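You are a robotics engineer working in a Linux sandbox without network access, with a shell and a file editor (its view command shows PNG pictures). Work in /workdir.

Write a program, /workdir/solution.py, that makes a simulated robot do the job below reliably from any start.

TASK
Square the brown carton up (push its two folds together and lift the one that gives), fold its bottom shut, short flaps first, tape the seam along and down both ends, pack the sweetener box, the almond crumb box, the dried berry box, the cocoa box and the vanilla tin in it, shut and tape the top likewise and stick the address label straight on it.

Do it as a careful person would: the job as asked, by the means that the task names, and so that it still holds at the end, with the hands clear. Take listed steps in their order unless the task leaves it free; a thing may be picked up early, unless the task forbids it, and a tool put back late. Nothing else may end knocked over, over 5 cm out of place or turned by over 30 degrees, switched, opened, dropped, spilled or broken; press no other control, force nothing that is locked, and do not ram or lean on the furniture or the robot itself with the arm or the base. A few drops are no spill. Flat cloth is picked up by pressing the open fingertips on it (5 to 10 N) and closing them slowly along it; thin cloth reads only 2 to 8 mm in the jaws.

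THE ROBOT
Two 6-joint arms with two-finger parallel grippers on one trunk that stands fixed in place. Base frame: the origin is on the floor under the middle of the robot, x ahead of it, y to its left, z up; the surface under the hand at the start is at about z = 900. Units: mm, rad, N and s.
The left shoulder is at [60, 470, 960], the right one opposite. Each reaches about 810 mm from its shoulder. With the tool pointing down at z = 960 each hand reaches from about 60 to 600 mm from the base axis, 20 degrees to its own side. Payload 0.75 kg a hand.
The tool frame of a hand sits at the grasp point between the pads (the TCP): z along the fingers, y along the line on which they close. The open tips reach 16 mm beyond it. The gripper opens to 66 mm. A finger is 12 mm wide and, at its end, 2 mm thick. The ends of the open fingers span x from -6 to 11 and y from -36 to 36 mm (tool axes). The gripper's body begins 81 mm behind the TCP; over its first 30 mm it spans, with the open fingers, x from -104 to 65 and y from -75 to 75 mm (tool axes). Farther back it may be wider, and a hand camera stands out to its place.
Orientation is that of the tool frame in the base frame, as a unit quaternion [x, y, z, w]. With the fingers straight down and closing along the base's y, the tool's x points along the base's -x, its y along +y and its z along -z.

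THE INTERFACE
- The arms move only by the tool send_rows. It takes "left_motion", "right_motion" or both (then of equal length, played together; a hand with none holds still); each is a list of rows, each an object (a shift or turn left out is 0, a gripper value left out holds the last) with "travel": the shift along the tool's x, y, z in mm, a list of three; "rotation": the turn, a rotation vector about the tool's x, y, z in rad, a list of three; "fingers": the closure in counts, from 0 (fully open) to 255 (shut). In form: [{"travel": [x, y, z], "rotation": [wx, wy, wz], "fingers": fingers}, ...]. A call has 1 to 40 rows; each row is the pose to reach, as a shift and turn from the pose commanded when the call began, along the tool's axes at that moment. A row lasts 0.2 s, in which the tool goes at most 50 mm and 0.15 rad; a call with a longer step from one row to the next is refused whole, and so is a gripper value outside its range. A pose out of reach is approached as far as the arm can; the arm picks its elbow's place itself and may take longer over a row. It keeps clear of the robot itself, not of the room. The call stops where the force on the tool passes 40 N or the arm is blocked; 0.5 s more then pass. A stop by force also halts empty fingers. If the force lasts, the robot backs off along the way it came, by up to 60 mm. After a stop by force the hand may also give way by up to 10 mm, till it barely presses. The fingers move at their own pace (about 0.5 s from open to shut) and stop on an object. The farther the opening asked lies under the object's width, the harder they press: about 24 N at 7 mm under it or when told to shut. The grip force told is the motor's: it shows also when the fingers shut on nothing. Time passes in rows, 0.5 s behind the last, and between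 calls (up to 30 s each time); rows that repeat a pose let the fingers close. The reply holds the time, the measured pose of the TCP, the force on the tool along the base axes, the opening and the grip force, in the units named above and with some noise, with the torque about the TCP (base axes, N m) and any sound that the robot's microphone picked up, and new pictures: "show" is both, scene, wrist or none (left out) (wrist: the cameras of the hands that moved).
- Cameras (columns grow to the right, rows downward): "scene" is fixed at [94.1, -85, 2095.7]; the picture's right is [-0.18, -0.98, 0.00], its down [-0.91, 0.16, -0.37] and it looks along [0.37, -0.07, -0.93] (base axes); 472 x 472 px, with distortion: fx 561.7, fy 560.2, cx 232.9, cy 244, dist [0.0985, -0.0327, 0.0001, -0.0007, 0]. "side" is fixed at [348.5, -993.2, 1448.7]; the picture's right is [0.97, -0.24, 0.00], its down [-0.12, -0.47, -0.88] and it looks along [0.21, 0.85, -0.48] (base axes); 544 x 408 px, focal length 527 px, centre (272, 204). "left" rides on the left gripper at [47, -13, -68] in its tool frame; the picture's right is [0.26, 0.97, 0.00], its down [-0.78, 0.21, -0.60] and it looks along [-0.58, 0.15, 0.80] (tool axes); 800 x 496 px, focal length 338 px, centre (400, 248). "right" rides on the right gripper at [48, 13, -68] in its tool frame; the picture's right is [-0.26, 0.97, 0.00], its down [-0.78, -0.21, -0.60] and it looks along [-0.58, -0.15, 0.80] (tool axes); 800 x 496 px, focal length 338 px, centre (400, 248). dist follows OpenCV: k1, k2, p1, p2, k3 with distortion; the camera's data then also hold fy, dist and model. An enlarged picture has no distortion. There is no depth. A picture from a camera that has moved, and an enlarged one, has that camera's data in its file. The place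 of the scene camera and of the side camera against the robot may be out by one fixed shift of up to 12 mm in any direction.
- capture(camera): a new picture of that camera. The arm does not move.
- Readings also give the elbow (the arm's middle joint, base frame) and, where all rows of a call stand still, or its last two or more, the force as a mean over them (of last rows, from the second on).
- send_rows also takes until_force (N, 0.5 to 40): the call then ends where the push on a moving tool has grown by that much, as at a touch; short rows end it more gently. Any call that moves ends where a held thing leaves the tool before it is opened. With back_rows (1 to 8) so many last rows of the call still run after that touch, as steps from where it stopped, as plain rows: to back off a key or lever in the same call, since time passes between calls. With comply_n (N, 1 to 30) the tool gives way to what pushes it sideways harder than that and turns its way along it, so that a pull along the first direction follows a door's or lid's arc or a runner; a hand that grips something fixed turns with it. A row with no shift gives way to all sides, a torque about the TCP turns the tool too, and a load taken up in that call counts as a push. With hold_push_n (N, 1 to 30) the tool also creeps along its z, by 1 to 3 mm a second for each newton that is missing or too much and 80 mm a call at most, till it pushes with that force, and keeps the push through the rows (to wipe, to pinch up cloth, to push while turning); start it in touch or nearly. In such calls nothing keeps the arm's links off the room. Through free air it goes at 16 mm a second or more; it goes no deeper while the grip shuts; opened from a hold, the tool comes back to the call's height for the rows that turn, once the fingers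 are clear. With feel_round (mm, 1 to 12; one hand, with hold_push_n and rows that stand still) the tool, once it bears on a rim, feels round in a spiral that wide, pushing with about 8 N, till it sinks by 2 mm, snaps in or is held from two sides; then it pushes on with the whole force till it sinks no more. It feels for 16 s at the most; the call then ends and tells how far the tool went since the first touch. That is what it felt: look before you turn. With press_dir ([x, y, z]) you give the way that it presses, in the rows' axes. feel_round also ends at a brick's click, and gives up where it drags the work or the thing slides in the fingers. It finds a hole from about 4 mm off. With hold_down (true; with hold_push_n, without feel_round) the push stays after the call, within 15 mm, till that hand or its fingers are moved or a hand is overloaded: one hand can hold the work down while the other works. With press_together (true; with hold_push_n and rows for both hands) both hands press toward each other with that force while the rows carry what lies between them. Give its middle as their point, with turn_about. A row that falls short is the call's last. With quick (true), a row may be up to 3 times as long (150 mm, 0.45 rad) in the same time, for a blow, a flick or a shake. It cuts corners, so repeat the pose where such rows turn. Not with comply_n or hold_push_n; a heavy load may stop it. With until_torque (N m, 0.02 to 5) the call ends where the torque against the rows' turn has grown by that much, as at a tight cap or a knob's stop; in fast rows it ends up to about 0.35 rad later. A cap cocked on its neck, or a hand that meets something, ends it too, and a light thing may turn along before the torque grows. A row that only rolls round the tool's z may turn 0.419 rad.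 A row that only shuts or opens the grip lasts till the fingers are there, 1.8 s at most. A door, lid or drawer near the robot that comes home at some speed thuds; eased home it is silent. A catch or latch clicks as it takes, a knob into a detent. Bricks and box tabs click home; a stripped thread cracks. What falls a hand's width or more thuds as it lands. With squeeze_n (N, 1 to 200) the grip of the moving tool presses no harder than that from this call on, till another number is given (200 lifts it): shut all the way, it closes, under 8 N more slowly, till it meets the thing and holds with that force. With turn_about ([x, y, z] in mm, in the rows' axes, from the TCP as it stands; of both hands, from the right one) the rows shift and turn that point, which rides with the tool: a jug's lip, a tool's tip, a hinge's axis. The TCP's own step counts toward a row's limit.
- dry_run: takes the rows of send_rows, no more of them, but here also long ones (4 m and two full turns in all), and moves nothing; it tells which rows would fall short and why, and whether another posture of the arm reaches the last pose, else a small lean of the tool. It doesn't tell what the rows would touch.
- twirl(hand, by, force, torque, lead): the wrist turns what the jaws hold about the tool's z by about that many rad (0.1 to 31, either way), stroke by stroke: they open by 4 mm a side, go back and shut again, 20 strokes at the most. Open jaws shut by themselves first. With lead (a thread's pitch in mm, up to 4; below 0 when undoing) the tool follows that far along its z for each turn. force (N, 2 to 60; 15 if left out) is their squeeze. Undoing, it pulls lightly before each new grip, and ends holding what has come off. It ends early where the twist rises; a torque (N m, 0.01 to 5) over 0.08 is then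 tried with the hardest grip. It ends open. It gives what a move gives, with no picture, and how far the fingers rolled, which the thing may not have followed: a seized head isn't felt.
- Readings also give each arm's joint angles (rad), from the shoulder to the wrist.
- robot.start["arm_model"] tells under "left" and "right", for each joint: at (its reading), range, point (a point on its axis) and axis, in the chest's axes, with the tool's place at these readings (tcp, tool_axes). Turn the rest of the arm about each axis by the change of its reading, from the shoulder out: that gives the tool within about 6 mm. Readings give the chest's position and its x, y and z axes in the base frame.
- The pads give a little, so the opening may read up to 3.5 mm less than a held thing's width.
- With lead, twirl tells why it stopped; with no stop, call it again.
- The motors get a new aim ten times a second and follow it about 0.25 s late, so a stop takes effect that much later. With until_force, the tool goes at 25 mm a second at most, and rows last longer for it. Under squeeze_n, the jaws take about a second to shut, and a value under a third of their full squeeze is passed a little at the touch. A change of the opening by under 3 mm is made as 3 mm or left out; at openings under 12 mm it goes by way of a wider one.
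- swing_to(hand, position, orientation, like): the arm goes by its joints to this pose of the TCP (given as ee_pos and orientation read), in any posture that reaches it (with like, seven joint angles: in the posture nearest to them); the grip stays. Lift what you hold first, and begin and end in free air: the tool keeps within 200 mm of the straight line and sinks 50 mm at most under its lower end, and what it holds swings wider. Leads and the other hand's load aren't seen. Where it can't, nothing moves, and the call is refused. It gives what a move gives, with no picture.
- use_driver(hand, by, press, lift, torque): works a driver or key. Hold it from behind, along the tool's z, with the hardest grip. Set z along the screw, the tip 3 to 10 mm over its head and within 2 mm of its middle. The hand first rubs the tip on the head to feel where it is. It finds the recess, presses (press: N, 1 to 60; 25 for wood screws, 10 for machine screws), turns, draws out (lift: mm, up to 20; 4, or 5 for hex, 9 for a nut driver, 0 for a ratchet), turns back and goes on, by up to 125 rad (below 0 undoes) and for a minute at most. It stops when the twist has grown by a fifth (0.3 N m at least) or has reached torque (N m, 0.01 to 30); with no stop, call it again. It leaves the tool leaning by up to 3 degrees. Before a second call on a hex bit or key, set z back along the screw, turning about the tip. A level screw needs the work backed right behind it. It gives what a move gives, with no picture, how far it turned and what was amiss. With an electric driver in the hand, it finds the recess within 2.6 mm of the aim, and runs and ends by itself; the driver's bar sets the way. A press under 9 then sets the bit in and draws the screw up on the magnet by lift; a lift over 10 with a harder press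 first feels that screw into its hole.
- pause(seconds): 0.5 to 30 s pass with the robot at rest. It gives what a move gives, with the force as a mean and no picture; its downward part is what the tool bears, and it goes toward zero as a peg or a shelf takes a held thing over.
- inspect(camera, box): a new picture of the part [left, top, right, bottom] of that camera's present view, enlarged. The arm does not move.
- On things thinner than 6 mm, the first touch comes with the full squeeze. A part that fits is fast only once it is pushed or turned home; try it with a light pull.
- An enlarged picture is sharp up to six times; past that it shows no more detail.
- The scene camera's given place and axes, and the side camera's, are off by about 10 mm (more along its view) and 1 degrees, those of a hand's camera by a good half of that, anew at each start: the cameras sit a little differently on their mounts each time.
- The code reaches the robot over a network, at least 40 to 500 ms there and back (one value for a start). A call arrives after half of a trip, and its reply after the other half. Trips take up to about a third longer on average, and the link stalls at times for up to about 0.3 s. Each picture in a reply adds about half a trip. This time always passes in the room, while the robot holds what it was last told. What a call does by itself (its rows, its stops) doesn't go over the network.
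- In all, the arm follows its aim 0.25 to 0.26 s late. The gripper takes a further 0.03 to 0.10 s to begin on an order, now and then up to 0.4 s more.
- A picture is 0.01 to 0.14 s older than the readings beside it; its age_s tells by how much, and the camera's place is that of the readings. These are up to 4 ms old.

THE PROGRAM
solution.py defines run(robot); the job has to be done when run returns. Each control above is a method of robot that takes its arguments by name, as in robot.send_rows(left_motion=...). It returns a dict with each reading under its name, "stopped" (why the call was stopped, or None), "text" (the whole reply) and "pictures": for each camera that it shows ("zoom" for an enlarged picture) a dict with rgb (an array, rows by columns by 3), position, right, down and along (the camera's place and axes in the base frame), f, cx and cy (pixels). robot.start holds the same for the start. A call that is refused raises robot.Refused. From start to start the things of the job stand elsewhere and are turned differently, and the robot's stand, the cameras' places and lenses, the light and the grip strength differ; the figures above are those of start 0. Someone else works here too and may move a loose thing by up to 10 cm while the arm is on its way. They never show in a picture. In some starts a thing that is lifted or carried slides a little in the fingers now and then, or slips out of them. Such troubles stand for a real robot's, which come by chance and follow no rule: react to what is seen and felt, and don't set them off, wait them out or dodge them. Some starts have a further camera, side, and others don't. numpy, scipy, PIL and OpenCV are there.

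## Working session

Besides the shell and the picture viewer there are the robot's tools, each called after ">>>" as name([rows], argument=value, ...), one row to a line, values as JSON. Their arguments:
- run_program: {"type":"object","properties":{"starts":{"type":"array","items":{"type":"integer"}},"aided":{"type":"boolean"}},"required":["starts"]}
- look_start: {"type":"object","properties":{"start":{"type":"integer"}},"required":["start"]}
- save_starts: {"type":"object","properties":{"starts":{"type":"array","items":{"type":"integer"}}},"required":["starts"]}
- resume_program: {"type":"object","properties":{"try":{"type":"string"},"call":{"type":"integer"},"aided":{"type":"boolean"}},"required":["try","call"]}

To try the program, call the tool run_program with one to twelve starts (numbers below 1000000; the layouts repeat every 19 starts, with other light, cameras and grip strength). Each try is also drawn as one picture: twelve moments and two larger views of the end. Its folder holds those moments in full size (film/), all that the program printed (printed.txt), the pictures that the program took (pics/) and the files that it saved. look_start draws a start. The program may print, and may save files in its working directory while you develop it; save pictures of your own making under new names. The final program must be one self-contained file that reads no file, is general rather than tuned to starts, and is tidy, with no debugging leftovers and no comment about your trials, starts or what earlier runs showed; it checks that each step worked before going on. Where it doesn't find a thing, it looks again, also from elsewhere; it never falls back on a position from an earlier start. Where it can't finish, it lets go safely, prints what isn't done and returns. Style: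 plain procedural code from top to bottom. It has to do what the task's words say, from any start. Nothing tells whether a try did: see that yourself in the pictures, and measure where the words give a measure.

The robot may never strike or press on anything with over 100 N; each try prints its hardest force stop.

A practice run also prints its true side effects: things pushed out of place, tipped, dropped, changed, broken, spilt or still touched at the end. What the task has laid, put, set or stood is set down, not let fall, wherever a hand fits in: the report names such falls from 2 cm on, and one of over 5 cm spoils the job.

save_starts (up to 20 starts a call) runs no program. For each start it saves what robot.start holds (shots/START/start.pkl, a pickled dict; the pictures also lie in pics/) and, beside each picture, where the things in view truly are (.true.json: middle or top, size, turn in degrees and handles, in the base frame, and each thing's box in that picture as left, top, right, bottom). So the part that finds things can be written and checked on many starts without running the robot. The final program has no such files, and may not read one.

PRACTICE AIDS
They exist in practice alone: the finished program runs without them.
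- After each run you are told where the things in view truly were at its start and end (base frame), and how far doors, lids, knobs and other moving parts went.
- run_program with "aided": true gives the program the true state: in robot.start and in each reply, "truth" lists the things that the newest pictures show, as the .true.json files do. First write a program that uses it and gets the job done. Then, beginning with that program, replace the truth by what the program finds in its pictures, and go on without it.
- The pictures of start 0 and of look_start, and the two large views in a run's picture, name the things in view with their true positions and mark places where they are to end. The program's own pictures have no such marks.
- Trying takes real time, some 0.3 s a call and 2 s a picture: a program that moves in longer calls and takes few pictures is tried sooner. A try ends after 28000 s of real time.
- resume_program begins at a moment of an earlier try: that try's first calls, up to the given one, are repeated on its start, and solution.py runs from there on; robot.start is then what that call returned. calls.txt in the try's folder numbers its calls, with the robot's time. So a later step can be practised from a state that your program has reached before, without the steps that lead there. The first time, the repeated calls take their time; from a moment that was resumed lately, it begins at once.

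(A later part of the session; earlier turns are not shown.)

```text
start 56: the program ran to its end; ended at 2129 s after 946 calls; force stops 0; side effects: none; picture: runs/092_start56/film.png
truly, at the start (base frame, mm): brown carton middle [474.0, -195.0, 902.0], turned -90.0 degrees; sweetener box middle [560.0, 120.0, 932.0], turned -90.0 degrees; brown carton inside top [432.0, -195.0, 976.0], turned -90.0 degrees; almond crumb box middle [560.0, 40.0, 932.0], turned -90.0 degrees; dried berry box middle [385.0, 175.0, 931.0], turned -90.0 degrees; cocoa box middle [385.0, 265.0, 931.0], turned -90.0 degrees; vanilla tin middle [400.0, 80.0, 934.0], turned -90.0 degrees; address label middle [521.0, 250.0, 989.0], turned -90.0 degrees; brown carton left bottom flap middle [393.0, -162.0, 908.0], turned to 0.0 degrees (shut 90.0, open 0.0); brown carton front bottom flap middle [389.0, -195.0, 902.0], turned to 0.0 degrees (shut 90.0, open 0.0); brown carton left wall middle [474.0, -162.0, 908.0], turned to 2.0 degrees (shut 90.0, open 0.0); brown carton back bottom flap middle [389.0, -340.0, 911.0], turned to 0.0 degrees (shut 90.0, open 0.0); brown carton right bottom flap middle [393.0, -373.0, 904.0], turned to -0.0 degrees (shut 90.0, open 0.0); brown carton left top flap middle [556.0, -162.0, 908.0], turned to 0.0 degrees (shut 90.0, open 0.0); brown carton back wall middle [474.0, -340.0, 911.0], turned to 178.0 degrees (shut 90.0, open 0.0); brown carton front top flap middle [560.0, -195.0, 902.0], turned to 0.0 degrees (shut 90.0, open 0.0)
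truly, at the end (base frame, mm): brown carton middle [438.0, -143.0, 950.0], turned -49.0 degrees; sweetener box middle [443.0, -203.0, 925.0], turned -139.0 degrees; brown carton inside top [382.0, -192.0, 908.0], turned -49.0 degrees; almond crumb box middle [370.0, -127.0, 925.0], turned 39.0 degrees; dried berry box middle [402.0, -258.0, 924.0], turned -141.0 degrees; cocoa box middle [313.0, -165.0, 924.0], turned 39.0 degrees; vanilla tin middle [360.0, -202.0, 925.0], turned 37.0 degrees; address label middle [375.0, -186.0, 1001.0], turned -139.0 degrees; red tape gun middle [476.0, -547.0, 929.0], turned -1.0 degrees; brown carton back wall middle [325.0, -240.0, 950.0], turned to 90.2 degrees (shut 90.0, open 0.0); brown carton back top flap middle [353.0, -216.0, 998.0], turned to 90.0 degrees (shut 90.0, open 0.0); brown carton right top flap middle [427.0, -245.0, 994.0], turned to 89.9 degrees (shut 90.0, open 0.0); brown carton right wall middle [451.0, -273.0, 950.0], turned to 89.8 degrees (shut 90.0, open 0.0)
truly, parts that move: brown carton left bottom flap turns from 90 (shut) to 0 (open) degrees: 0 at the start, 0 to 141.7 on the way, 89.7 at the end; brown carton front bottom flap turns from 90 (shut) to 0 (open) degrees: 0 at the start, -3 to 90.4 on the way, 90 at the end; brown carton left wall turns from 90 (shut) to 0 (open) degrees: 2 at the start, 2 to 135 on the way, 89.8 at the end; brown carton back bottom flap turns from 90 (shut) to 0 (open) degrees: 0 at the start, -27.7 to 90.4 on the way, 90 at the end; brown carton right bottom flap turns from 90 (shut) to 0 (open) degrees: -0 at the start, -0.6 to 147.1 on the way, 89.7 at the end; brown carton left top flap turns from 90 (shut) to 0 (open) degrees: 0 at the start, -0.9 to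 129.7 on the way, 89.9 at the end; brown carton back wall turns from 90 (shut) to 0 (open) degrees: 178 at the start, 45 to 178 on the way, 90.2 at the end; brown carton front top flap turns from 90 (shut) to 0 (open) degrees: 0 at the start, -46.9 to 90.4 on the way, 90.2 at the end
  STOP 140 stopped in row 8 (right hand): the held thing left the tool; the commanded pose is now the measured one
  STOP 577 stopped in row 9 (left hand): the held thing left the tool; the commanded pose is now the measured one
  STOP 651 stopped in row 1 (right hand): the held thing left the tool; the commanded pose is now the measured one
  STOP 667 stopped in row 3 (right hand): the held thing left the tool; the commanded pose is now the measured one
The carton is packed, taped and labelled.

start 58: the program ran to its end; ended at 1690 s after 797 calls; force stops 0; side effects: none; picture: runs/092_start58/film.png
truly, at the start (base frame, mm): brown carton middle [464.0, -244.0, 902.0], turned -109.0 degrees; sweetener box middle [560.0, 20.0, 932.0], turned -90.0 degrees; brown carton inside top [424.0, -230.0, 976.0], turned -109.0 degrees; almond crumb box middle [560.0, -60.0, 932.0], turned -90.0 degrees; dried berry box middle [385.0, 75.0, 931.0], turned -90.0 degrees; cocoa box middle [385.0, 165.0, 931.0], turned -90.0 degrees; vanilla tin middle [400.0, -20.0, 934.0], turned -90.0 degrees; address label middle [521.0, 150.0, 989.0], turned -90.0 degrees; brown carton left bottom flap middle [398.0, -187.0, 908.0], turned to 0.0 degrees (shut 90.0, open 0.0); brown carton front bottom flap middle [383.0, -216.0, 902.0], turned to 0.0 degrees (shut 90.0, open 0.0); brown carton left wall middle [474.0, -213.0, 908.0], turned to 2.0 degrees (shut 90.0, open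 0.0); brown carton back bottom flap middle [336.0, -353.0, 911.0], turned to 0.0 degrees (shut 90.0, open 0.0); brown carton right bottom flap middle [329.0, -385.0, 904.0], turned to -0.0 degrees (shut 90.0, open 0.0); brown carton back wall middle [416.0, -381.0, 911.0], turned to 178.0 degrees (shut 90.0, open 0.0); brown carton left top flap middle [551.0, -240.0, 908.0], turned to 0.0 degrees (shut 90.0, open 0.0); brown carton front top flap middle [544.0, -272.0, 902.0], turned to 0.0 degrees (shut 90.0, open 0.0)
truly, at the end (base frame, mm): brown carton middle [456.0, -195.0, 950.0], turned -50.0 degrees; sweetener box middle [457.0, -260.0, 925.0], turned -142.0 degrees; brown carton inside top [399.0, -242.0, 908.0], turned -50.0 degrees; almond crumb box middle [392.0, -185.0, 925.0], turned 39.0 degrees; dried berry box middle [414.0, -311.0, 924.0], turned -143.0 degrees; cocoa box middle [334.0, -215.0, 924.0], turned 41.0 degrees; vanilla tin middle [375.0, -263.0, 923.0], turned -5.0 degrees; address label middle [397.0, -234.0, 1001.0], turned -140.0 degrees; brown carton back wall middle [342.0, -290.0, 950.0], turned to 90.6 degrees (shut 90.0, open 0.0); brown carton back top flap middle [371.0, -267.0, 998.0], turned to 90.0 degrees (shut 90.0, open 0.0); red tape gun middle [464.0, -627.0, 929.0], turned 5.0 degrees; brown carton right top flap middle [444.0, -297.0, 994.0], turned to 90.0 degrees (shut 90.0, open 0.0); brown carton right wall middle [467.0, -325.0, 950.0], turned to 89.4 degrees (shut 90.0, open 0.0); brown carton back bottom flap middle [371.0, -267.0, 902.0], turned to 90.0 degrees (shut 90.0, open 0.0); brown carton left top flap middle [355.0, -189.0, 994.0], turned to 90.0 degrees (shut 90.0, open 0.0); brown carton front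 top flap middle [428.0, -218.0, 998.0], turned to 90.3 degrees (shut 90.0, open 0.0)
truly, parts that move: brown carton left bottom flap turns from 90 (shut) to 0 (open) degrees: 0 at the start, -0.8 to 149.3 on the way, 89.7 at the end; brown carton front bottom flap turns from 90 (shut) to 0 (open) degrees: 0 at the start, -2.6 to 90.4 on the way, 90 at the end; brown carton left wall turns from 90 (shut) to 0 (open) degrees: 2 at the start, 2 to 135 on the way, 89.4 at the end; brown carton back bottom flap turns from 90 (shut) to 0 (open) degrees: 0 at the start, -29 to 90.5 on the way, 90 at the end; brown carton right bottom flap turns from 90 (shut) to 0 (open) degrees: -0 at the start, -0.7 to 151.4 on the way, 89.7 at the end; brown carton back wall turns from 90 (shut) to 0 (open) degrees: 178 at the start, 45 to 178 on the way, 90.6 at the end; brown carton left top flap turns from 90 (shut) to 0 (open) degrees: 0 at the start, -0.7 to 129.8 on the way, 90 at the end; brown carton front top flap turns from 90 (shut) to 0 (open) degrees: 0 at the start, -54.8 to 90.4 on the way, 90.3 at the end
The carton is packed, taped and labelled.

start 60: the program ran to its end; ended at 1765 s after 851 calls; force stops 0; side effects: none; picture: runs/092_start60/film.png
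truly, at the start (base frame, mm): brown carton middle [523.0, -230.0, 902.0], turned -79.0 degrees; sweetener box middle [610.0, 70.0, 932.0], turned -90.0 degrees; brown carton inside top [482.0, -238.0, 976.0], turned -79.0 degrees; almond crumb box middle [610.0, -10.0, 932.0], turned -90.0 degrees; dried berry box middle [435.0, 125.0, 931.0], turned -90.0 degrees; cocoa box middle [435.0, 215.0, 931.0], turned -90.0 degrees; vanilla tin middle [450.0, 30.0, 934.0], turned -90.0 degrees; address label middle [571.0, 200.0, 989.0], turned -90.0 degrees; brown carton left bottom flap middle [437.0, -214.0, 908.0], turned to 0.0 degrees (shut 90.0, open 0.0); brown carton front bottom flap middle [439.0, -247.0, 902.0], turned to 0.0 degrees (shut 90.0, open 0.0); brown carton left wall middle [516.0, -198.0, 908.0], turned to 2.0 degrees (shut 90.0, open 0.0); brown carton back bottom flap middle [468.0, -389.0, 911.0], turned to 0.0 degrees (shut 90.0, open 0.0); brown carton left top flap middle [596.0, -182.0, 908.0], turned to 0.0 degrees (shut 90.0, open 0.0); pastry board middle [520.0, 115.0, 907.0], turned -90.0 degrees; brown carton front top flap middle [606.0, -213.0, 902.0], turned to 0.0 degrees (shut 90.0, open 0.0); brown carton right bottom flap middle [479.0, -420.0, 904.0], turned to -0.0 degrees (shut 90.0, open 0.0)
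truly, at the end (base frame, mm): brown carton middle [490.0, -153.0, 950.0], turned -52.0 degrees; sweetener box middle [486.0, -216.0, 925.0], turned -141.0 degrees; brown carton inside top [432.0, -199.0, 908.0], turned -52.0 degrees; almond crumb box middle [429.0, -138.0, 925.0], turned 41.0 degrees; dried berry box middle [446.0, -271.0, 924.0], turned -142.0 degrees; cocoa box middle [372.0, -167.0, 924.0], turned 41.0 degrees; vanilla tin middle [405.0, -217.0, 923.0], turned 6.0 degrees; address label middle [429.0, -192.0, 1000.0], turned -142.0 degrees; brown carton back wall middle [373.0, -245.0, 950.0], turned to 89.8 degrees (shut 90.0, open 0.0); red tape gun middle [520.0, -586.0, 929.0], turned -1.0 degrees; brown carton back top flap middle [402.0, -222.0, 998.0], turned to 89.9 degrees (shut 90.0, open 0.0); brown carton right top flap middle [475.0, -254.0, 994.0], turned to 89.8 degrees (shut 90.0, open 0.0)
truly, parts that move: brown carton left bottom flap turns from 90 (shut) to 0 (open) degrees: 0 at the start, 0 to 148.8 on the way, 89.7 at the end; brown carton front bottom flap turns from 90 (shut) to 0 (open) degrees: 0 at the start, -1.9 to 90.9 on the way, 90 at the end; brown carton left wall turns from 90 (shut) to 0 (open) degrees: 2 at the start, 2 to 135 on the way, 90.2 at the end; brown carton back bottom flap turns from 90 (shut) to 0 (open) degrees: 0 at the start, -31 to 90.7 on the way, 90 at the end; brown carton left top flap turns from 90 (shut) to 0 (open) degrees: 0 at the start, -1.4 to 130.1 on the way, 89.8 at the end; brown carton front top flap turns from 90 (shut) to 0 (open) degrees: 0 at the start, -56.9 to 90.3 on the way, 90.1 at the end; brown carton right bottom flap turns from 90 (shut) to 0 (open) degrees: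 -0 at the start, -0 to 150.4 on the way, 89.7 at the end; kitchen scale tare button slides from 0 (shut) to 2 (open) mm: -0 at the start, -0 to -0 on the way, -0 at the end
  STOP 152 stopped in row 8 (right hand): the held thing left the tool; the commanded pose is now the measured one
  STOP 168 stopped in row 8 (right hand): the held thing left the tool; the commanded pose is now the measured one
The carton is packed, taped and labelled.

start 62: the program ran to its end; ended at 1826 s after 821 calls; force stops 0; side effects: none; picture: runs/092_start62/film.png
truly, at the start (base frame, mm): brown carton middle [482.0, -299.0, 902.0], turned -89.0 degrees; sweetener box middle [560.0, 20.0, 932.0], turned -90.0 degrees; brown carton inside top [440.0, -300.0, 976.0], turned -89.0 degrees; almond crumb box middle [560.0, -60.0, 932.0], turned -90.0 degrees; dried berry box middle [385.0, 75.0, 931.0], turned -90.0 degrees; cocoa box middle [385.0, 165.0, 931.0], turned -90.0 degrees; vanilla tin middle [400.0, -20.0, 934.0], turned -90.0 degrees; address label middle [521.0, 150.0, 989.0], turned -90.0 degrees; brown carton left bottom flap middle [401.0, -267.0, 908.0], turned to 0.0 degrees (shut 90.0, open 0.0); brown carton front bottom flap middle [397.0, -300.0, 902.0], turned to 0.0 degrees (shut 90.0, open 0.0); beater middle [656.0, 659.0, 1045.0], turned 1.0 degrees; brown carton left wall middle [482.0, -266.0, 908.0], turned to 2.0 degrees (shut 90.0, open 0.0); brown carton back bottom flap middle [399.0, -445.0, 911.0], turned to 0.0 degrees (shut 90.0, open 0.0); brown carton left top flap middle [563.0, -265.0, 908.0], turned to 0.0 degrees (shut 90.0, open 0.0); brown carton right bottom flap middle [404.0, -478.0, 904.0], turned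 to -0.0 degrees (shut 90.0, open 0.0); brown carton back wall middle [485.0, -444.0, 911.0], turned to 178.0 degrees (shut 90.0, open 0.0)
truly, at the end (base frame, mm): brown carton middle [453.0, -185.0, 950.0], turned -53.0 degrees; sweetener box middle [454.0, -252.0, 925.0], turned -146.0 degrees; brown carton inside top [394.0, -230.0, 908.0], turned -53.0 degrees; almond crumb box middle [392.0, -174.0, 925.0], turned 38.0 degrees; dried berry box middle [409.0, -294.0, 924.0], turned -145.0 degrees; cocoa box middle [334.0, -200.0, 924.0], turned 38.0 degrees; vanilla tin middle [369.0, -256.0, 923.0], turned -4.0 degrees; address label middle [391.0, -227.0, 1000.0], turned -143.0 degrees; brown carton back wall middle [335.0, -276.0, 950.0], turned to 90.4 degrees (shut 90.0, open 0.0); red tape gun middle [449.0, -661.0, 929.0], turned -1.0 degrees; brown carton back top flap middle [364.0, -254.0, 998.0], turned to 90.0 degrees (shut 90.0, open 0.0); brown carton right top flap middle [436.0, -286.0, 994.0], turned to 89.9 degrees (shut 90.0, open 0.0); brown carton right wall middle [459.0, -316.0, 950.0], turned to 89.6 degrees (shut 90.0, open 0.0); brown carton back bottom flap middle [364.0, -254.0, 902.0], turned to 90.0 degrees (shut 90.0, open 0.0); brown carton left top flap middle [352.0, -175.0, 994.0], turned to 89.9 degrees (shut 90.0, open 0.0); brown carton right bottom flap middle [436.0, -286.0, 905.0], turned to 89.7 degrees (shut 90.0, open 0.0)
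truly, parts that move: brown carton left bottom flap turns from 90 (shut) to 0 (open) degrees: 0 at the start, 0 to 146.9 on the way, 89.7 at the end; brown carton front bottom flap turns from 90 (shut) to 0 (open) degrees: 0 at the start, -1.8 to 90.4 on the way, 90 at the end; brown carton left wall turns from 90 (shut) to 0 (open) degrees: 2 at the start, 2 to 135 on the way, 89.6 at the end; brown carton back bottom flap turns from 90 (shut) to 0 (open) degrees: 0 at the start, -29.9 to 90.4 on the way, 90 at the end; brown carton left top flap turns from 90 (shut) to 0 (open) degrees: 0 at the start, -0.9 to 132.3 on the way, 89.9 at the end; brown carton right bottom flap turns from 90 (shut) to 0 (open) degrees: -0 at the start, -0.4 to 149.6 on the way, 89.7 at the end; brown carton back wall turns from 90 (shut) to 0 (open) degrees: 178 at the start, 45 to 178 on the way, 90.4 at the end; brown carton right wall turns from 90 (shut) to 0 (open) degrees: 2 at the start, 2 to 89.7 on the way, 89.6 at the end
  STOP 157 stopped in row 8 (right hand): the held thing left the tool; the commanded pose is now the measured one
  STOP 173 stopped in row 8 (right hand): the held thing left the tool; the commanded pose is now the measured one
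The carton is packed, taped and labelled.

start 64: the program ran to its end; ended at 1965 s after 860 calls; force stops 0; side effects: none; picture: runs/092_start64/film.png
truly, at the start (base frame, mm): brown carton middle [412.0, -304.0, 902.0], turned -60.0 degrees; sweetener box middle [560.0, 20.0, 932.0], turned -90.0 degrees; brown carton inside top [375.0, -325.0, 976.0], turned -60.0 degrees; almond crumb box middle [560.0, -60.0, 932.0], turned -90.0 degrees; dried berry box middle [385.0, 75.0, 931.0], turned -90.0 degrees; cocoa box middle [385.0, 165.0, 931.0], turned -90.0 degrees; vanilla tin middle [400.0, -20.0, 934.0], turned -90.0 degrees; address label middle [521.0, 150.0, 989.0], turned -90.0 degrees; brown carton left bottom flap middle [325.0, -316.0, 908.0], turned to 0.0 degrees (shut 90.0, open 0.0); brown carton left wall middle [395.0, -276.0, 908.0], turned to 2.0 degrees (shut 90.0, open 0.0); brown carton front bottom flap middle [338.0, -346.0, 902.0], turned to 0.0 degrees (shut 90.0, open 0.0); brown carton left top flap middle [466.0, -236.0, 908.0], turned to 0.0 degrees (shut 90.0, open 0.0); brown carton front top flap middle [485.0, -262.0, 902.0], turned to 0.0 degrees (shut 90.0, open 0.0); beater middle [656.0, 659.0, 1045.0], turned 1.0 degrees; brown carton back bottom flap middle [409.0, -472.0, 911.0], turned to 0.0 degrees (shut 90.0, open 0.0); brown carton back wall middle [483.0, -430.0, 911.0], turned to 178.0 degrees (shut 90.0, open 0.0)
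truly, at the end (base frame, mm): brown carton middle [442.0, -189.0, 950.0], turned -52.0 degrees; sweetener box middle [442.0, -254.0, 925.0], turned -146.0 degrees; brown carton inside top [383.0, -235.0, 908.0], turned -52.0 degrees; almond crumb box middle [377.0, -173.0, 925.0], turned 41.0 degrees; dried berry box middle [397.0, -305.0, 924.0], turned -140.0 degrees; cocoa box middle [316.0, -203.0, 924.0], turned 41.0 degrees; vanilla tin middle [359.0, -249.0, 923.0], turned -5.0 degrees; address label middle [386.0, -228.0, 1000.0], turned -142.0 degrees; brown carton back wall middle [324.0, -279.0, 950.0], turned to 89.6 degrees (shut 90.0, open 0.0); brown carton back top flap middle [353.0, -257.0, 998.0], turned to 90.1 degrees (shut 90.0, open 0.0); red tape gun middle [468.0, -613.0, 929.0], turned 4.0 degrees; brown carton right top flap middle [426.0, -290.0, 994.0], turned to 90.0 degrees (shut 90.0, open 0.0); brown carton right wall middle [448.0, -319.0, 950.0], turned to 90.4 degrees (shut 90.0, open 0.0); brown carton back bottom flap middle [353.0, -257.0, 902.0], turned to 90.0 degrees (shut 90.0, open 0.0); brown carton left top flap middle [340.0, -179.0, 994.0], turned to 90.0 degrees (shut 90.0, open 0.0); brown carton right bottom flap middle [426.0, -290.0, 905.0], turned to 89.7 degrees (shut 90.0, open 0.0)
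truly, parts that move: brown carton left bottom flap turns from 90 (shut) to 0 (open) degrees: 0 at the start, -0.7 to 149 on the way, 89.7 at the end; brown carton left wall turns from 90 (shut) to 0 (open) degrees: 2 at the start, 2 to 135 on the way, 90.4 at the end; brown carton front bottom flap turns from 90 (shut) to 0 (open) degrees: 0 at the start, -2.6 to 90.4 on the way, 90 at the end; brown carton left top flap turns from 90 (shut) to 0 (open) degrees: 0 at the start, -1.1 to 129.9 on the way, 90 at the end; brown carton front top flap turns from 90 (shut) to 0 (open) degrees: 0 at the start, -62.4 to 90.4 on the way, 90.3 at the end; brown carton back bottom flap turns from 90 (shut) to 0 (open) degrees: 0 at the start, -28.8 to 90.5 on the way, 90 at the end; brown carton back wall turns from 90 (shut) to 0 (open) degrees: 178 at the start, 45 to 178 on the way, 89.6 at the end; brown carton right bottom flap turns from 90 (shut) to 0 (open) degrees: -0 at the start, -0.7 to 152.7 on the way, 89.7 at the end
  STOP 183 stopped in row 8 (right hand): the held thing left the tool; the commanded pose is now the measured one
  STOP 197 stopped in row 8 (right hand): the held thing left the tool; the commanded pose is now the measured one
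The carton is packed, taped and labelled.

start 65: the program ran to its end; ended at 1856 s after 779 calls; force stops 0; side effects: none; picture: runs/092_start65/film.png
truly, at the start (base frame, mm): brown carton middle [494.0, -268.0, 902.0], turned -84.0 degrees; sweetener box middle [530.0, 5.0, 932.0], turned -91.0 degrees; brown carton inside top [452.0, -273.0, 976.0], turned -84.0 degrees; almond crumb box middle [529.0, -75.0, 932.0], turned -91.0 degrees; dried berry box middle [356.0, 62.0, 931.0], turned -91.0 degrees; cocoa box middle [357.0, 152.0, 931.0], turned -91.0 degrees; vanilla tin middle [370.0, -34.0, 934.0], turned -91.0 degrees; address label middle [493.0, 135.0, 989.0], turned -91.0 degrees; brown carton left bottom flap middle [410.0, -244.0, 908.0], turned to 0.0 degrees (shut 90.0, open 0.0); brown carton front bottom flap middle [409.0, -277.0, 902.0], turned to 0.0 degrees (shut 90.0, open 0.0); pastry board middle [441.0, 51.0, 907.0], turned -91.0 degrees; brown carton left wall middle [491.0, -236.0, 908.0], turned to 2.0 degrees (shut 90.0, open 0.0); label feeder middle [519.0, 135.0, 951.0], turned -91.0 degrees; brown carton back bottom flap middle [424.0, -421.0, 911.0], turned to 0.0 degrees (shut 90.0, open 0.0); brown carton left top flap middle [571.0, -228.0, 908.0], turned to 0.0 degrees (shut 90.0, open 0.0); brown carton front top flap middle [579.0, -260.0, 902.0], turned to 0.0 degrees (shut 90.0, open 0.0)
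truly, at the end (base frame, mm): brown carton middle [443.0, -197.0, 950.0], turned -53.0 degrees; sweetener box middle [441.0, -269.0, 925.0], turned -156.0 degrees; brown carton inside top [383.0, -241.0, 908.0], turned -53.0 degrees; almond crumb box middle [380.0, -188.0, 925.0], turned 34.0 degrees; dried berry box middle [391.0, -309.0, 924.0], turned -147.0 degrees; cocoa box middle [318.0, -216.0, 924.0], turned 36.0 degrees; vanilla tin middle [355.0, -255.0, 923.0], turned -13.0 degrees; address label middle [383.0, -236.0, 1000.0], turned -142.0 degrees; brown carton back wall middle [324.0, -286.0, 950.0], turned to 90.2 degrees (shut 90.0, open 0.0); brown carton back top flap middle [354.0, -264.0, 998.0], turned to 90.1 degrees (shut 90.0, open 0.0); brown carton right top flap middle [426.0, -297.0, 994.0], turned to 90.0 degrees (shut 90.0, open 0.0); red tape gun middle [467.0, -638.0, 929.0], turned -1.0 degrees; brown carton right wall middle [448.0, -327.0, 950.0], turned to 89.8 degrees (shut 90.0, open 0.0); brown carton back bottom flap middle [354.0, -264.0, 902.0], turned to 90.0 degrees (shut 90.0, open 0.0); brown carton left top flap middle [341.0, -186.0, 994.0], turned to 90.0 degrees (shut 90.0, open 0.0); brown carton right bottom flap middle [426.0, -297.0, 905.0], turned to 89.7 degrees (shut 90.0, open 0.0)
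truly, parts that move: brown carton left bottom flap turns from 90 (shut) to 0 (open) degrees: 0 at the start, -0.3 to 151 on the way, 89.7 at the end; brown carton front bottom flap turns from 90 (shut) to 0 (open) degrees: 0 at the start, -1.6 to 90.4 on the way, 90 at the end; brown carton left wall turns from 90 (shut) to 0 (open) degrees: 2 at the start, 2 to 135 on the way, 89.8 at the end; brown carton back bottom flap turns from 90 (shut) to 0 (open) degrees: 0 at the start, -28.8 to 90.4 on the way, 90 at the end; brown carton left top flap turns from 90 (shut) to 0 (open) degrees: 0 at the start, -0.4 to 132.8 on the way, 90 at the end; brown carton front top flap turns from 90 (shut) to 0 (open) degrees: 0 at the start, -75.3 to 90.4 on the way, 90.3 at the end; brown carton right bottom flap turns from 90 (shut) to 0 (open) degrees: -0 at the start, -0.3 to 148.7 on the way, 89.7 at the end; brown carton right wall turns from 90 (shut) to 0 (open) degrees: 2 at the start, 2 to 89.9 on the way, 89.8 at the end
The carton is packed, taped and labelled.
```

```bash
cd /workdir; grep -n "CKPT" runs/092_start54/log.txt | tail -3; awk '/CKPT tape_the_top/{f=1} f' runs/092_start54/log.txt | cut -c1-220 | head -80; echo ======; awk '/CKPT tape_the_bottom/{f=1} f' runs/092_start55/log.txt | cut -c1-220 | head -120
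```

```text
505:CKPT edge 784 t 1627.7 cpu 166 03:36:13
522:CKPT cut 796 t 1644.2 cpu 166 03:37:17
535:CKPT tape_the_top 815 t 1704.4 cpu 169 03:39:56
CKPT tape_the_top 815 t 1704.4 cpu 169 03:39:56
   SEE 816 carton 0.97 [ 391 -193] 44 err [-1  1] 0.0 flaps [90 90 90 90] shear -0 true [90. 90. 90. 90.]
   SEE 817 label 0.99 [518 252] 0 err [-3  2] 0.5
   SEE 820 label 0.99 [518 252] 0 err [-3  2] 0.2
830 peeled l [ 377.  252. 1055.] lag [1.1 0.5 0.7] rot 0.8 F [ 1  0 -4] w 0.0
     address label [527.0, 249.0, 990.0] -90.0 2
   held label 0.03 [-36.3  17.8  20.4  75.    0.6] 0
    over address label [527.0, 249.0, 990.0] -90.0 2
    837  C[ 446 -142  950] y-46 t90 Bb=90 Bt=90 Bw=90 Ft=90 Lb=90 Lt=90 Lw=90 Rt=90
   SEE 841 carton 0.97 [ 391 -193] 44 err [-1  1] 0.0 flaps [90 90 90 90] shear -0 true [90. 90. 90. 90.]
   SEE 843 label 0.98 [524 251] 0 err [-3  2] 0.0
   SEE 846 label 0.99 [524 251] 0 err [-3  2] 0.1
855 peeled l [ 382.  251. 1055.] lag [ 0.6 -0.   0.8] rot 0.5 F [ 0  0 -6] w 0.0
     address label [527.0, 249.0, 990.0] -90.0 2
   held label 0.03 [-23.7  18.2  -0.5  75.   -1.7] False
    over address label [527.0, 249.0, 990.0] -90.0 2
    861  C[ 446 -142  950] y-46 t90 Bb=90 Bt=90 Bw=90 Ft=90 Lb=90 Lt=90 Lw=90 Rt=90
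   SEE 865 carton 0.97 [ 392 -193] 44 err [-1  1] 0.0 flaps [90 90 90 90] shear 0 true [90. 90. 90. 90.]
   SEE 867 label 0.99 [524 251] 0 err [-3  2] 0.1
   SEE 870 label 0.99 [524 251] 0 err [-3  2] 0.2
879 peeled l [ 384.  251. 1055.] lag [1.5 0.3 1.3] rot 0.7 F [ 1  1 -4] w 0.0
     address label [527.0, 249.0, 990.0] -90.0 2
   held label 0.03 [-27.3   9.2   0.   75.   -3.5] False
    over address label [527.0, 249.0, 990.0] -90.0 2
    886  C[ 446 -142  950] y-46 t90 Bb=90 Bt=90 Bw=90 Ft=90 Lb=90 Lt=90 Lw=90 Rt=90
FAILED stick the label on the label could not be peeled off ['stick_label', 'fetch_label']
Stopped: the label could not be peeled off.
Not done: stick the label on
======
CKPT tape_the_bottom 280 t 618.7 cpu 45 03:05:47
   SEE 281 board 0.76 [472  66] -0 
   SEE 281 label 0.97 [523 151] 0 err [ 2 -1] 0.0
   SEE 282 carton 0.96 [ 396 -238] 45 err [1 0] 0.2 flaps [90 90 90 90] shear -1 true [90. 90. 90. 90.]
    slid l in carton [  0.8 107.4 161.9] lag [-0.1  0.8 12.9] F [ 4 17 -3]
     r in carton [  -6.5 -116.1  149.3] lag [-2.7 -5.3  0.3] F [  2 -13   0]
    289  C[ 329 -263 1030] y-70 t92 Bb=90 Fb=90 Lb=90 Lw=89 Rb=90 Rw=89
   SEE 292 carton 0.97 [ 399 -233] 18 err [ 1 -2] -0.5 flaps [90 90 90 90] shear -2 true [90. 90. 90. 90.]
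    clamp l in carton [ 13.2 113.4 104.6] lag [ 3.3 -1.8  6.6] F [-1 28  0]
     r in carton [   0.6 -107.9   87.8] lag [ 0.4 -6.5 -4.2] F [  2 -18  -5]
    298  C[ 328 -267 1032] y-69 t90 Bb=90 Bw=91 Lb=90 Lw=89 Rb=90 Rw=89
    lifted l in carton [ 11.6 112.7 192.4] lag [-1.2 -1.7  6.4] F [ 1 13 -3]
     r in carton [   1.6 -106.8  174.6] lag [-1.5 -4.5 -5.4] F [  0 -12  -7]
    299  C[ 325 -267 1118] y-69 t90 Bb=90 Fb=90 Lb=90 Lw=89 Rb=90 Rw=89
    301 rolled C[ 471 -208 1069] y-72 t90 Bw=91 Lb=90 Lw=89 Rb=90 Rw=89
302 down l [ 368. -133.  995.] lag [ 2.9 -2.3 14.6] rot 2.1 F [-4 14  7] w 0.0
302  r [ 435. -343.  971.] lag [ 1.7 -6.9 -3.5] rot 1.2 F [  6 -16   0] w 0.0
    302  C[ 475 -209  967] y-72 t90 Bw=91 Lb=90 Lw=89 Rb=90 Rw=89
    303 free C[ 473 -210  950] y-71 t90 Bw=91 Lb=90 Lw=89 Rb=90 Rw=89
   bottom up 0.07
CKPT flipped 306 t 688.3 cpu 49 03:07:52
   SEE 307 carton 0.95 [ 403 -236] 19 err [-1  0] -0.2 flaps [2 1 0 0] shear 1 true [ 1. -0.  1.  0.]
   SEE 318 carton 0.93 [ 384 -227] 37 err [ 0 -1] 0.4 flaps [ 2  1 -2 -1] shear 1 true [ 1. -0.  1. -1.]
325 splay l [ 469. -106. 1035.] lag [15.8 15.1  1.6] rot 2.5 F [-9 11 -3] w 0.0
325  r [ 266. -269. 1027.] lag [0.5 0.3 1.7] rot 0.9 F [2 2 0] w 2.6
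    325  C[ 427 -193 1098] y-52 t147 Bb=90 Bt=-3 Bw=91 Fb=90 Lb=90 Lw=89
    328 splayed C[ 377 -152  950] y-23 t90 Bb=90 Bw=91 Lb=90 Lw=89
   SEE 330 carton 0.92 [ 349 -222] 68 err [-2 -1] 1.1 flaps [ 1  0 -1  0] shear 0 true [ 1. -0. -1. -1.]
337 splay l [ 364.  -84. 1030.] lag [ 9.6 11.7 -3.2] rot 2.5 F [  4 -12   1] w 0.0
337  r [ 270. -318. 1027.] lag [0.8 0.9 2.3] rot 1.0 F [0 0 2] w 2.6
    337  C[ 362 -166 1105] y-21 t148 Bb=90 Bt=-2 Bw=91 Fb=90 Lb=90 Lw=89 Rb=90
    340 splayed C[ 334 -130  950] y-1 t90 Bb=90 Bw=91 Lb=90 Lw=89
   SEE 342 carton 0.94 [ 334 -203] 89 err [0 0] -0.1 flaps [ 2  0 -3  0] shear 1 true [ 1. -0. -1. -1.]
350 splay l [ 299.  -76. 1034.] lag [4.3 6.9 0.3] rot 1.6 F [  2 -15   3] w 0.0
350  r [ 296. -320. 1027.] lag [1.7 1.4 1.9] rot 0.9 F [0 0 2] w 2.6
    350  C[ 329 -146 1104] y0 t147 Bb=90 Bt=-3 Bw=91 Fb=90 Lb=90 Lw=89 Rb=90
    353 splayed C[326 -94 964] y5 t95 Bb=90 Bw=91 Fb=90 Lw=89
   SEE 355 carton 0.94 [ 336 -173] 95 err [6 4] -0.2 flaps [  6 -12  -7   0] shear -0 true [ 1. -0. -1. -1.]
FAILED turn the carton over the long flaps would not stay open ['open_top', 'require']
Stopped: the long flaps would not stay open.
Not done: turn the carton over, pack the sweetener box, pack the almond crumb box, pack the dried berry box, pack the cocoa box, pack the vanilla tin, fold the top shut, tape the top, stick the label on
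```

```bash
cd /workdir && for s in 47 49 52 53 54 55 56 58 60 62 64 65; do echo "== $s"; grep -h "^   bare\|^   end\|heard\|broken off\|INCOMPLETE\|held label\|BAD\|REACH\|SHORT" runs/092_start$s/log.txt | cut -c1-190; done
```

```text
== 47
   SEE 2 flat carton 0.96 [ 481 -343] 21 err [18  0] 0.9 BAD
   SEE 2 label 0.92 [529 162] 1 err [ 8 12] 0.9 BAD
   SEE 3 tape gun 0.87 [ 475 -669] 4 err [22  7] -0.4 BAD
   SEE 4 label 0.96 [528 161] 1 err [ 7 11] 0.9 BAD
   SEE 4 sweetener box 0.87 [570  31] 1 err [10 11] 1.3 BAD
   SEE 4 almond crumb box 0.82 [571 -48] 1 err [11 12] 0.9 BAD
   SEE 4 dried berry box 0.69 [393  84] 3 err [8 9] 2.6 BAD
   SEE 4 cocoa box 0.73 [391 173] 3 err [6 8] 3.0 BAD
   SEE 4 vanilla tin 0.73 [409 -12] 0 err [9 8] 0.0 BAD
   SEE 42 tape gun 0.85 [ 462 -677] 3 err [8 1] -1.0 BAD
Taping was broken off: the tape gun is caught
   heard 18 1
   bare []
   end 1 [25 39 30 29 30 30 30 13 -1 -1 -1 -1]
   end -1 [29 29 30 30 31 31 32 32 33 34 24  0]
   heard 16 1
   bare []
   end 1 [25 41 31 30 30 31 30 31 31 32 20 -1]
   end -1 [29 29 30 30 31 31 31 32 32 33 28  2]
   heard 19 2
   bare []
   end 1 [24 42 33 31 32 31 31 31 32 32 32 33]
   end -1 [30 30 32 33 34 35 36 36 36 37 38 39]
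   held label 0.94 [ 8.6  6.7  0.6 26.2  3.8] (array([ 4.1,  6.1, -7.6]), np.float64(-0.2360534514209931))
== 49
   SEE 2 flat carton 0.95 [ 418 -280] -4 err [-6 29] 1.4 BAD
   SEE 2 label 0.89 [510 276] 0 err [-11  26] 0.3 BAD
   SEE 3 tape gun 0.88 [ 456 -527] 3 err [ 2 33] 1.1 BAD
   SEE 4 label 0.95 [510 275] 0 err [-11  25] 0.5 BAD
   SEE 4 sweetener box 0.81 [550 147] 0 err [-10  27] 0.5 BAD
   SEE 4 almond crumb box 0.81 [551  68] 1 err [-9 28] 0.9 BAD
   SEE 4 dried berry box 0.69 [376 200] 1 err [-9 25] 1.0 BAD
   SEE 4 cocoa box 0.72 [374 289] -2 err [-11  24] -2.0 BAD
   SEE 4 vanilla tin 0.74 [392 104] 0 err [-8 24] 0.0 BAD
   SEE 43 tape gun 0.9 [ 463 -559] 3 err [8 1] 0.8 BAD
   SEE 62 tape gun 0.9 [ 463 -559] 3 err [8 1] 0.8 BAD
   heard 16 1
   bare []
   end 1 [14 28 32 31 31 30 31 32 32 32 33 14]
   end -1 [34 28 28 28 28 29 30 30 32 32 23  0]
   heard 19 2
   bare []
   end 1 [17 23 37 33 32 32 32 32 33 33 33 34]
   end -1 [32 31 31 33 35 37 38 38 39 39 40 40]
   held label 0.93 [ 6.3  8.7  0.1 26.2  2.2] (array([ 1.8,  8.6, -7.6]), np.float64(-0.4018322271422221))
== 52
   SEE 2 flat carton 0.97 [ 463 -277] 0 err [-11 -10] 0.0 BAD
   SEE 2 label 0.94 [513 240] -0 err [ -8 -10] -0.4 BAD
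   SEE 3 tape gun 0.76 [ 456 -556] -1 err [-13  -6] -0.7 BAD
   SEE 4 label 0.97 [512 240] -0 err [ -9 -10] -0.2 BAD
   SEE 4 sweetener box 0.9 [551 110] -1 err [ -9 -10] -0.5 BAD
   SEE 4 almond crumb box 0.82 [550  30] -0 err [-10 -10] -0.4 BAD
   SEE 4 dried berry box 0.73 [376 166] 1 err [-9 -9] 0.6 BAD
   SEE 4 cocoa box 0.73 [377 256] -1 err [-8 -9] -1.4 BAD
   SEE 4 vanilla tin 0.84 [390  70] 0 err [-10 -10] 0.0 BAD
   heard 15 1
   bare []
   end 1 [18 29 34 33 34 34 34 34 36 35 36 23]
   end -1 [30 27 27 27 28 29 30 31 32 30  4  0]
   heard 17 1
   bare []
   end 1 [20 23 38 36 36 36 36 36 37 38 38 37]
   end -1 [32 30 30 31 33 34 35 36 36 37 37 38]
   held label 0.78 [15.   5.   1.3 32.9  2.8] (array([13.9,  3.9, -1.7]), np.float64(0.46802995034990147))
== 53
   SEE 2 flat carton 0.94 [ 469 -386] 1 err [ -5 -18] 0.7 BAD
   SEE 2 label 0.86 [513 142] 1 err [-8 -8] 1.4 BAD
   SEE 3 tape gun 0.89 [ 468 -671] 1 err [ -1 -21] 1.4 BAD
   SEE 4 label 0.9 [512 141] 0 err [-9 -9] 0.2 BAD
   SEE 4 sweetener box 0.87 [554  10] 1 err [ -6 -10] 0.9 BAD
   SEE 4 almond crumb box 0.86 [554 -71] 1 err [ -6 -11] 0.9 BAD
   SEE 4 dried berry box 0.71 [375  65] 1 err [-10 -10] 0.6 BAD
   SEE 4 cocoa box 0.75 [375 156] -0 err [-10  -9] -0.3 BAD
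   SEE 4 vanilla tin 0.73 [391 -33] 0 err [ -9 -13] 0.0 BAD
   heard 18 1
   bare []
   end 1 [22 22 22 30 35 33 34 33 33 33 34 35]
   end -1 [35 30 30 30 30 30 30 31 32 33 13  0]
   heard 20 3
   bare []
   end 1 [20 21 23 28 38 35 34 33 33 34 34 34]
   end -1 [36 34 33 33 34 34 35 35 37 37 37 38]
   held label 0.95 [ 9.7  2.4  0.1 26.6  2.9] (array([ 5.4,  2.4, -7.2]), np.float64(-0.6165647888250447))
== 54
   SEE 2 flat carton 0.95 [ 474 -302] 1 err [ -1 -35] 0.6 BAD
   SEE 2 label 0.95 [516 224] 0 err [ -5 -26] 0.1 BAD
   SEE 3 tape gun 0.78 [ 471 -586] 0 err [  1 -36] 0.2 BAD
   SEE 4 label 0.98 [516 224] 0 err [ -5 -26] 0.2 BAD
   SEE 4 sweetener box 0.88 [557  93] 0 err [ -3 -27] 0.5 BAD
   SEE 4 almond crumb box 0.83 [558  13] 0 err [ -2 -27] 0.2 BAD
   SEE 4 dried berry box 0.74 [379 148] 1 err [ -6 -27] 1.4 BAD
   SEE 4 cocoa box 0.78 [379 238] -0 err [ -6 -27] -0.4 BAD
   SEE 4 vanilla tin 0.83 [396  52] 0 err [ -4 -28] 0.0 BAD
   heard 15 1
   bare []
   end 1 [16 17 16 27 33 33 31 31 32 33 33 34]
   end -1 [31 26 26 26 26 27 28 29 30 31 20  0]
   heard 18 1
   bare []
   end 1 [15 15 14 22 35 36 34 33 33 33 34 34]
   end -1 [32 30 29 30 31 33 34 35 35 36 37 37]
   held label 0.03 [-36.3  17.8  20.4  75.    0.6] 0
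   held label 0.03 [-23.7  18.2  -0.5  75.   -1.7] False
   held label 0.03 [-27.3   9.2   0.   75.   -3.5] False
== 55
   SEE 2 flat carton 0.96 [ 495 -339] -0 err [20 28] -0.1 BAD
   SEE 2 label 0.9 [546 176] -0 err [25 26] 0.0 BAD
   SEE 3 tape gun 0.87 [ 487 -615] -1 err [17 35] -0.6 BAD
   SEE 4 label 0.95 [545 175] -0 err [24 25] -0.1 BAD
   SEE 4 sweetener box 0.83 [585  46] 0 err [25 26] 0.3 BAD
   SEE 4 almond crumb box 0.82 [582 -34] 0 err [22 26] 0.3 BAD
   SEE 4 dried berry box 0.69 [408 101] -1 err [23 26] -1.5 BAD
   SEE 4 cocoa box 0.74 [410 192] -0 err [25 27] -0.1 BAD
   SEE 4 vanilla tin 0.75 [422   5] 0 err [22 25] 0.0 BAD
   heard 15 1
   bare []
   end 1 [23 23 24 23 32 36 35 35 35 35 36 37]
   end -1 [32 31 30 30 30 30 30 31 31 32 33 34]
== 56
   SEE 2 flat carton 0.96 [ 456 -252] -0 err [-18  16] -0.1 BAD
   SEE 2 label 0.91 [509 266] -0 err [-12  16] -0.4 BAD
   SEE 3 tape gun 0.88 [ 448 -531] -1 err [-21  19] -0.6 BAD
   SEE 4 label 0.95 [508 266] -1 err [-13  16] -0.5 BAD
   SEE 4 sweetener box 0.84 [545 135] 0 err [-15  15] 0.0 BAD
   SEE 4 almond crumb box 0.83 [544  56] -0 err [-16  16] -0.2 BAD
   SEE 4 dried berry box 0.7 [372 193] 0 err [-13  18] 0.4 BAD
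   SEE 4 cocoa box 0.75 [372 283] 0 err [-13  18] 0.2 BAD
   SEE 4 vanilla tin 0.78 [385  96] 0 err [-15  16] 0.0 BAD
   heard 15 1
   bare []
   end 1 [22 21 28 36 34 34 34 35 35 36 36 37]
   end -1 [31 28 25 25 26 27 27 28 28 29 30 22]
   heard 18 2
   bare []
   end 1 [17 19 20 38 35 33 33 34 35 35 35 35]
   end -1 [35 30 30 30 31 33 34 34 35 36 36 36]
   held label 0.02 [-43.3  -7.3  24.6  78.3 -11.7] 0
   held label 0.95 [11.7 -0.7 -0.7 26.3  1.9] (array([ 7.3, -0.1, -7.4]), np.float64(-1.1056397842462502))
== 58
   SEE 2 flat carton 0.9 [ 433 -350] -19 err [  5 -38] 0.1 BAD
   SEE 2 label 0.93 [515 113] -0 err [ -6 -37] -0.4 BAD
   SEE 3 tape gun 0.84 [ 457 -664] 4 err [ -9 -33] 0.3 BAD
   SEE 4 label 0.94 [516 113] 0 err [ -5 -37] 0.3 BAD
   SEE 4 sweetener box 0.87 [553 -16] -0 err [ -7 -36] -0.2 BAD
   SEE 4 almond crumb box 0.82 [553 -96] 1 err [ -7 -36] 0.5 BAD
   SEE 4 dried berry box 0.73 [381  39] 3 err [ -4 -36] 2.5 BAD
   SEE 4 cocoa box 0.77 [380 128] -2 err [ -5 -37] -1.6 BAD
   SEE 4 vanilla tin 0.95 [395 -55] 0 err [ -5 -35] 0.0 BAD
   heard 16 1
   bare []
   end 1 [22 36 33 31 32 32 32 32 33 33 22  0]
   end -1 [38 31 30 30 30 30 31 31 32 33 35 25]
   heard 20 3
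   bare []
   end 1 [15 29 34 32 31 31 31 32 32 33 33 32]
   end -1 [34 33 31 31 32 34 36 37 38 39 39 39]
   held label 0.85 [10.  -4.6 -2.2 32.5 -5.8] (array([ 8.7, -2.7, -2.1]), np.float64(-0.4863845713645105))
== 60
   SEE 2 flat carton 0.95 [ 533 -319] 11 err [ -7 -17] 0.1 BAD
   SEE 2 label 0.92 [572 184] -1 err [  1 -16] -0.8 BAD
   SEE 3 tape gun 0.86 [ 506 -603] -2 err [ -8 -16] -0.6 BAD
   SEE 4 label 0.97 [571 184] -0 err [  0 -16] -0.4 BAD
   SEE 4 sweetener box 0.88 [610  53] 0 err [  0 -17] 0.1 BAD
   SEE 4 almond crumb box 0.81 [609 -26] -0 err [ -1 -16] -0.3 BAD
   SEE 4 dried berry box 0.7 [434 111] 0 err [ -1 -14] 0.2 BAD
   SEE 4 cocoa box 0.74 [436 201] -1 err [  1 -14] -0.7 BAD
   SEE 4 vanilla tin 0.78 [448  14] 0 err [ -2 -16] 0.0 BAD
   heard 17 1
   bare []
   end 1 [26 31 29 29 30 30 30 29 29 30 12 -1]
   end -1 [36 31 31 32 32 32 32 32 33 34 35  9]
   SEE 347 almond crumb box 0.77 [623  -9] 0 err [13  1] 0.0 BAD
   SEE 356 almond crumb box 0.76 [623  -9] 0 err [13  1] 0.2 BAD
   heard 18 1
   bare []
   end 1 [18 35 29 29 30 30 29 29 30 30 30 30]
   end -1 [35 31 34 34 35 36 37 37 38 38 39 39]
   held label 0.94 [ 8.4  5.   1.2 28.   4.3] (array([ 4.8,  4. , -5.9]), np.float64(0.0938021735629917))
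== 62
   SEE 2 flat carton 0.96 [ 466 -352] 3 err [-17  20] 1.9 BAD
   SEE 2 label 0.91 [493 173] 1 err [-28  23] 1.2 BAD
   SEE 3 tape gun 0.86 [ 441 -641] 3 err [-11  21] 2.4 BAD
   SEE 4 label 0.96 [493 172] 1 err [-28  22] 1.2 BAD
   SEE 4 sweetener box 0.86 [534  43] 2 err [-26  23] 1.8 BAD
   SEE 4 almond crumb box 0.81 [536 -37] 1 err [-24  23] 1.1 BAD
   SEE 4 dried berry box 0.67 [358  95] 3 err [-27  20] 2.6 BAD
   SEE 4 cocoa box 0.71 [356 185] 1 err [-29  20] 0.6 BAD
   SEE 4 vanilla tin 0.79 [375  -2] 0 err [-25  18] 0.0 BAD
   heard 17 1
   bare []
   end 1 [11 32 30 29 29 29 30 29 30 31 31  7]
   end -1 [32 31 32 32 33 33 34 35 36 37 36  7]
   SEE 384 almond crumb box 0.77 [575 -53] 2 err [10  2] -0.2 BAD
   heard 17 2
   bare []
   end 1 [ 8 28 31 30 30 30 30 30 29 30 30 29]
   end -1 [35 33 36 36 37 37 38 38 38 38 38 39]
   held label 0.94 [11.1  2.5  0.6 26.3  3.8] (array([ 6.7,  1.9, -7.4]), np.float64(-0.2355727998640944))
== 64
   SEE 2 flat carton 0.9 [ 426 -405] 30 err [-38 -22] -0.4 BAD
   SEE 2 label 0.86 [505 126] 0 err [-16 -24] 0.4 BAD
   SEE 3 tape gun 0.77 [ 451 -659] 3 err [-21 -38] -0.5 BAD
   SEE 4 label 0.92 [505 126] -0 err [-16 -24] 0.0 BAD
   SEE 4 sweetener box 0.85 [543  -8] 0 err [-17 -28] 0.2 BAD
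   SEE 4 almond crumb box 0.82 [543 -88] 2 err [-17 -28] 1.7 BAD
   SEE 4 dried berry box 0.69 [367  48] 2 err [-18 -27] 1.8 BAD
   SEE 4 cocoa box 0.8 [367 140] -1 err [-18 -25] -0.7 BAD
   SEE 4 vanilla tin 0.91 [381 -49] 0 err [-19 -29] 0.0 BAD
   SEE 225 carton 0.93 [ 388 -226] 39 err [ 1 -2] 0.2 flaps [63 81 51 85] shear 2 true [52. 90. 52. 88.] BADFLAP
   SEE 226 carton 0.93 [ 388 -226] 39 err [ 1 -2] 0.2 flaps [70 93 51 85] shear 1 true [52. 90. 52. 88.] BADFLAP
   heard 18 1
   bare []
   end 1 [34 31 30 29 29 30 30 30 30 27  1 -1]
   end -1 [30 30 30 31 32 33 34 35 30  3  0  0]
   heard 19 1
   bare []
   end 1 [25 34 31 31 31 31 31 31 31 31 31 31]
   end -1 [34 35 35 36 37 37 38 38 39 39 40 41]
   held label 0.93 [10.7 -1.7  0.1 27.9 -3.1] (array([ 7. , -1.8, -6. ]), np.float64(0.8641617090936649))
== 65
   SEE 2 flat carton 0.93 [ 505 -327] 8 err [ 4 13] 2.4 BAD
   SEE 2 label 0.91 [482 154] 1 err [-12  19] 2.1 BAD
   SEE 3 tape gun 0.91 [ 475 -625] 0 err [11 11] 2.3 BAD
   SEE 4 label 0.94 [482 154] 1 err [-12  19] 1.8 BAD
   SEE 4 sweetener box 0.85 [524  24] 1 err [-7 19] 1.6 BAD
   SEE 4 almond crumb box 0.87 [525 -57] 1 err [-5 18] 2.0 BAD
   SEE 4 dried berry box 0.71 [345  76] -0 err [-11  14] 0.7 BAD
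   SEE 4 cocoa box 0.78 [345 167] -1 err [-13  15] -0.0 BAD
   SEE 4 vanilla tin 0.73 [362 -20] 0 err [-8 14] 0.0 BAD
   heard 18 1
   bare []
   end 1 [19 34 32 31 32 32 32 32 32 33 29  2]
   end -1 [41 36 27 26 26 26 27 27 28 30 32 32]
   heard 18 2
   bare []
   end 1 [20 35 37 33 32 32 31 31 31 31 31 32]
   end -1 [40 38 31 30 29 30 31 33 34 34 35 35]
   held label 0.93 [ 7.6  7.   0.2 25.4  3.3] (array([ 2.8,  6.9, -8.2]), np.float64(-0.5760990059792164))
```

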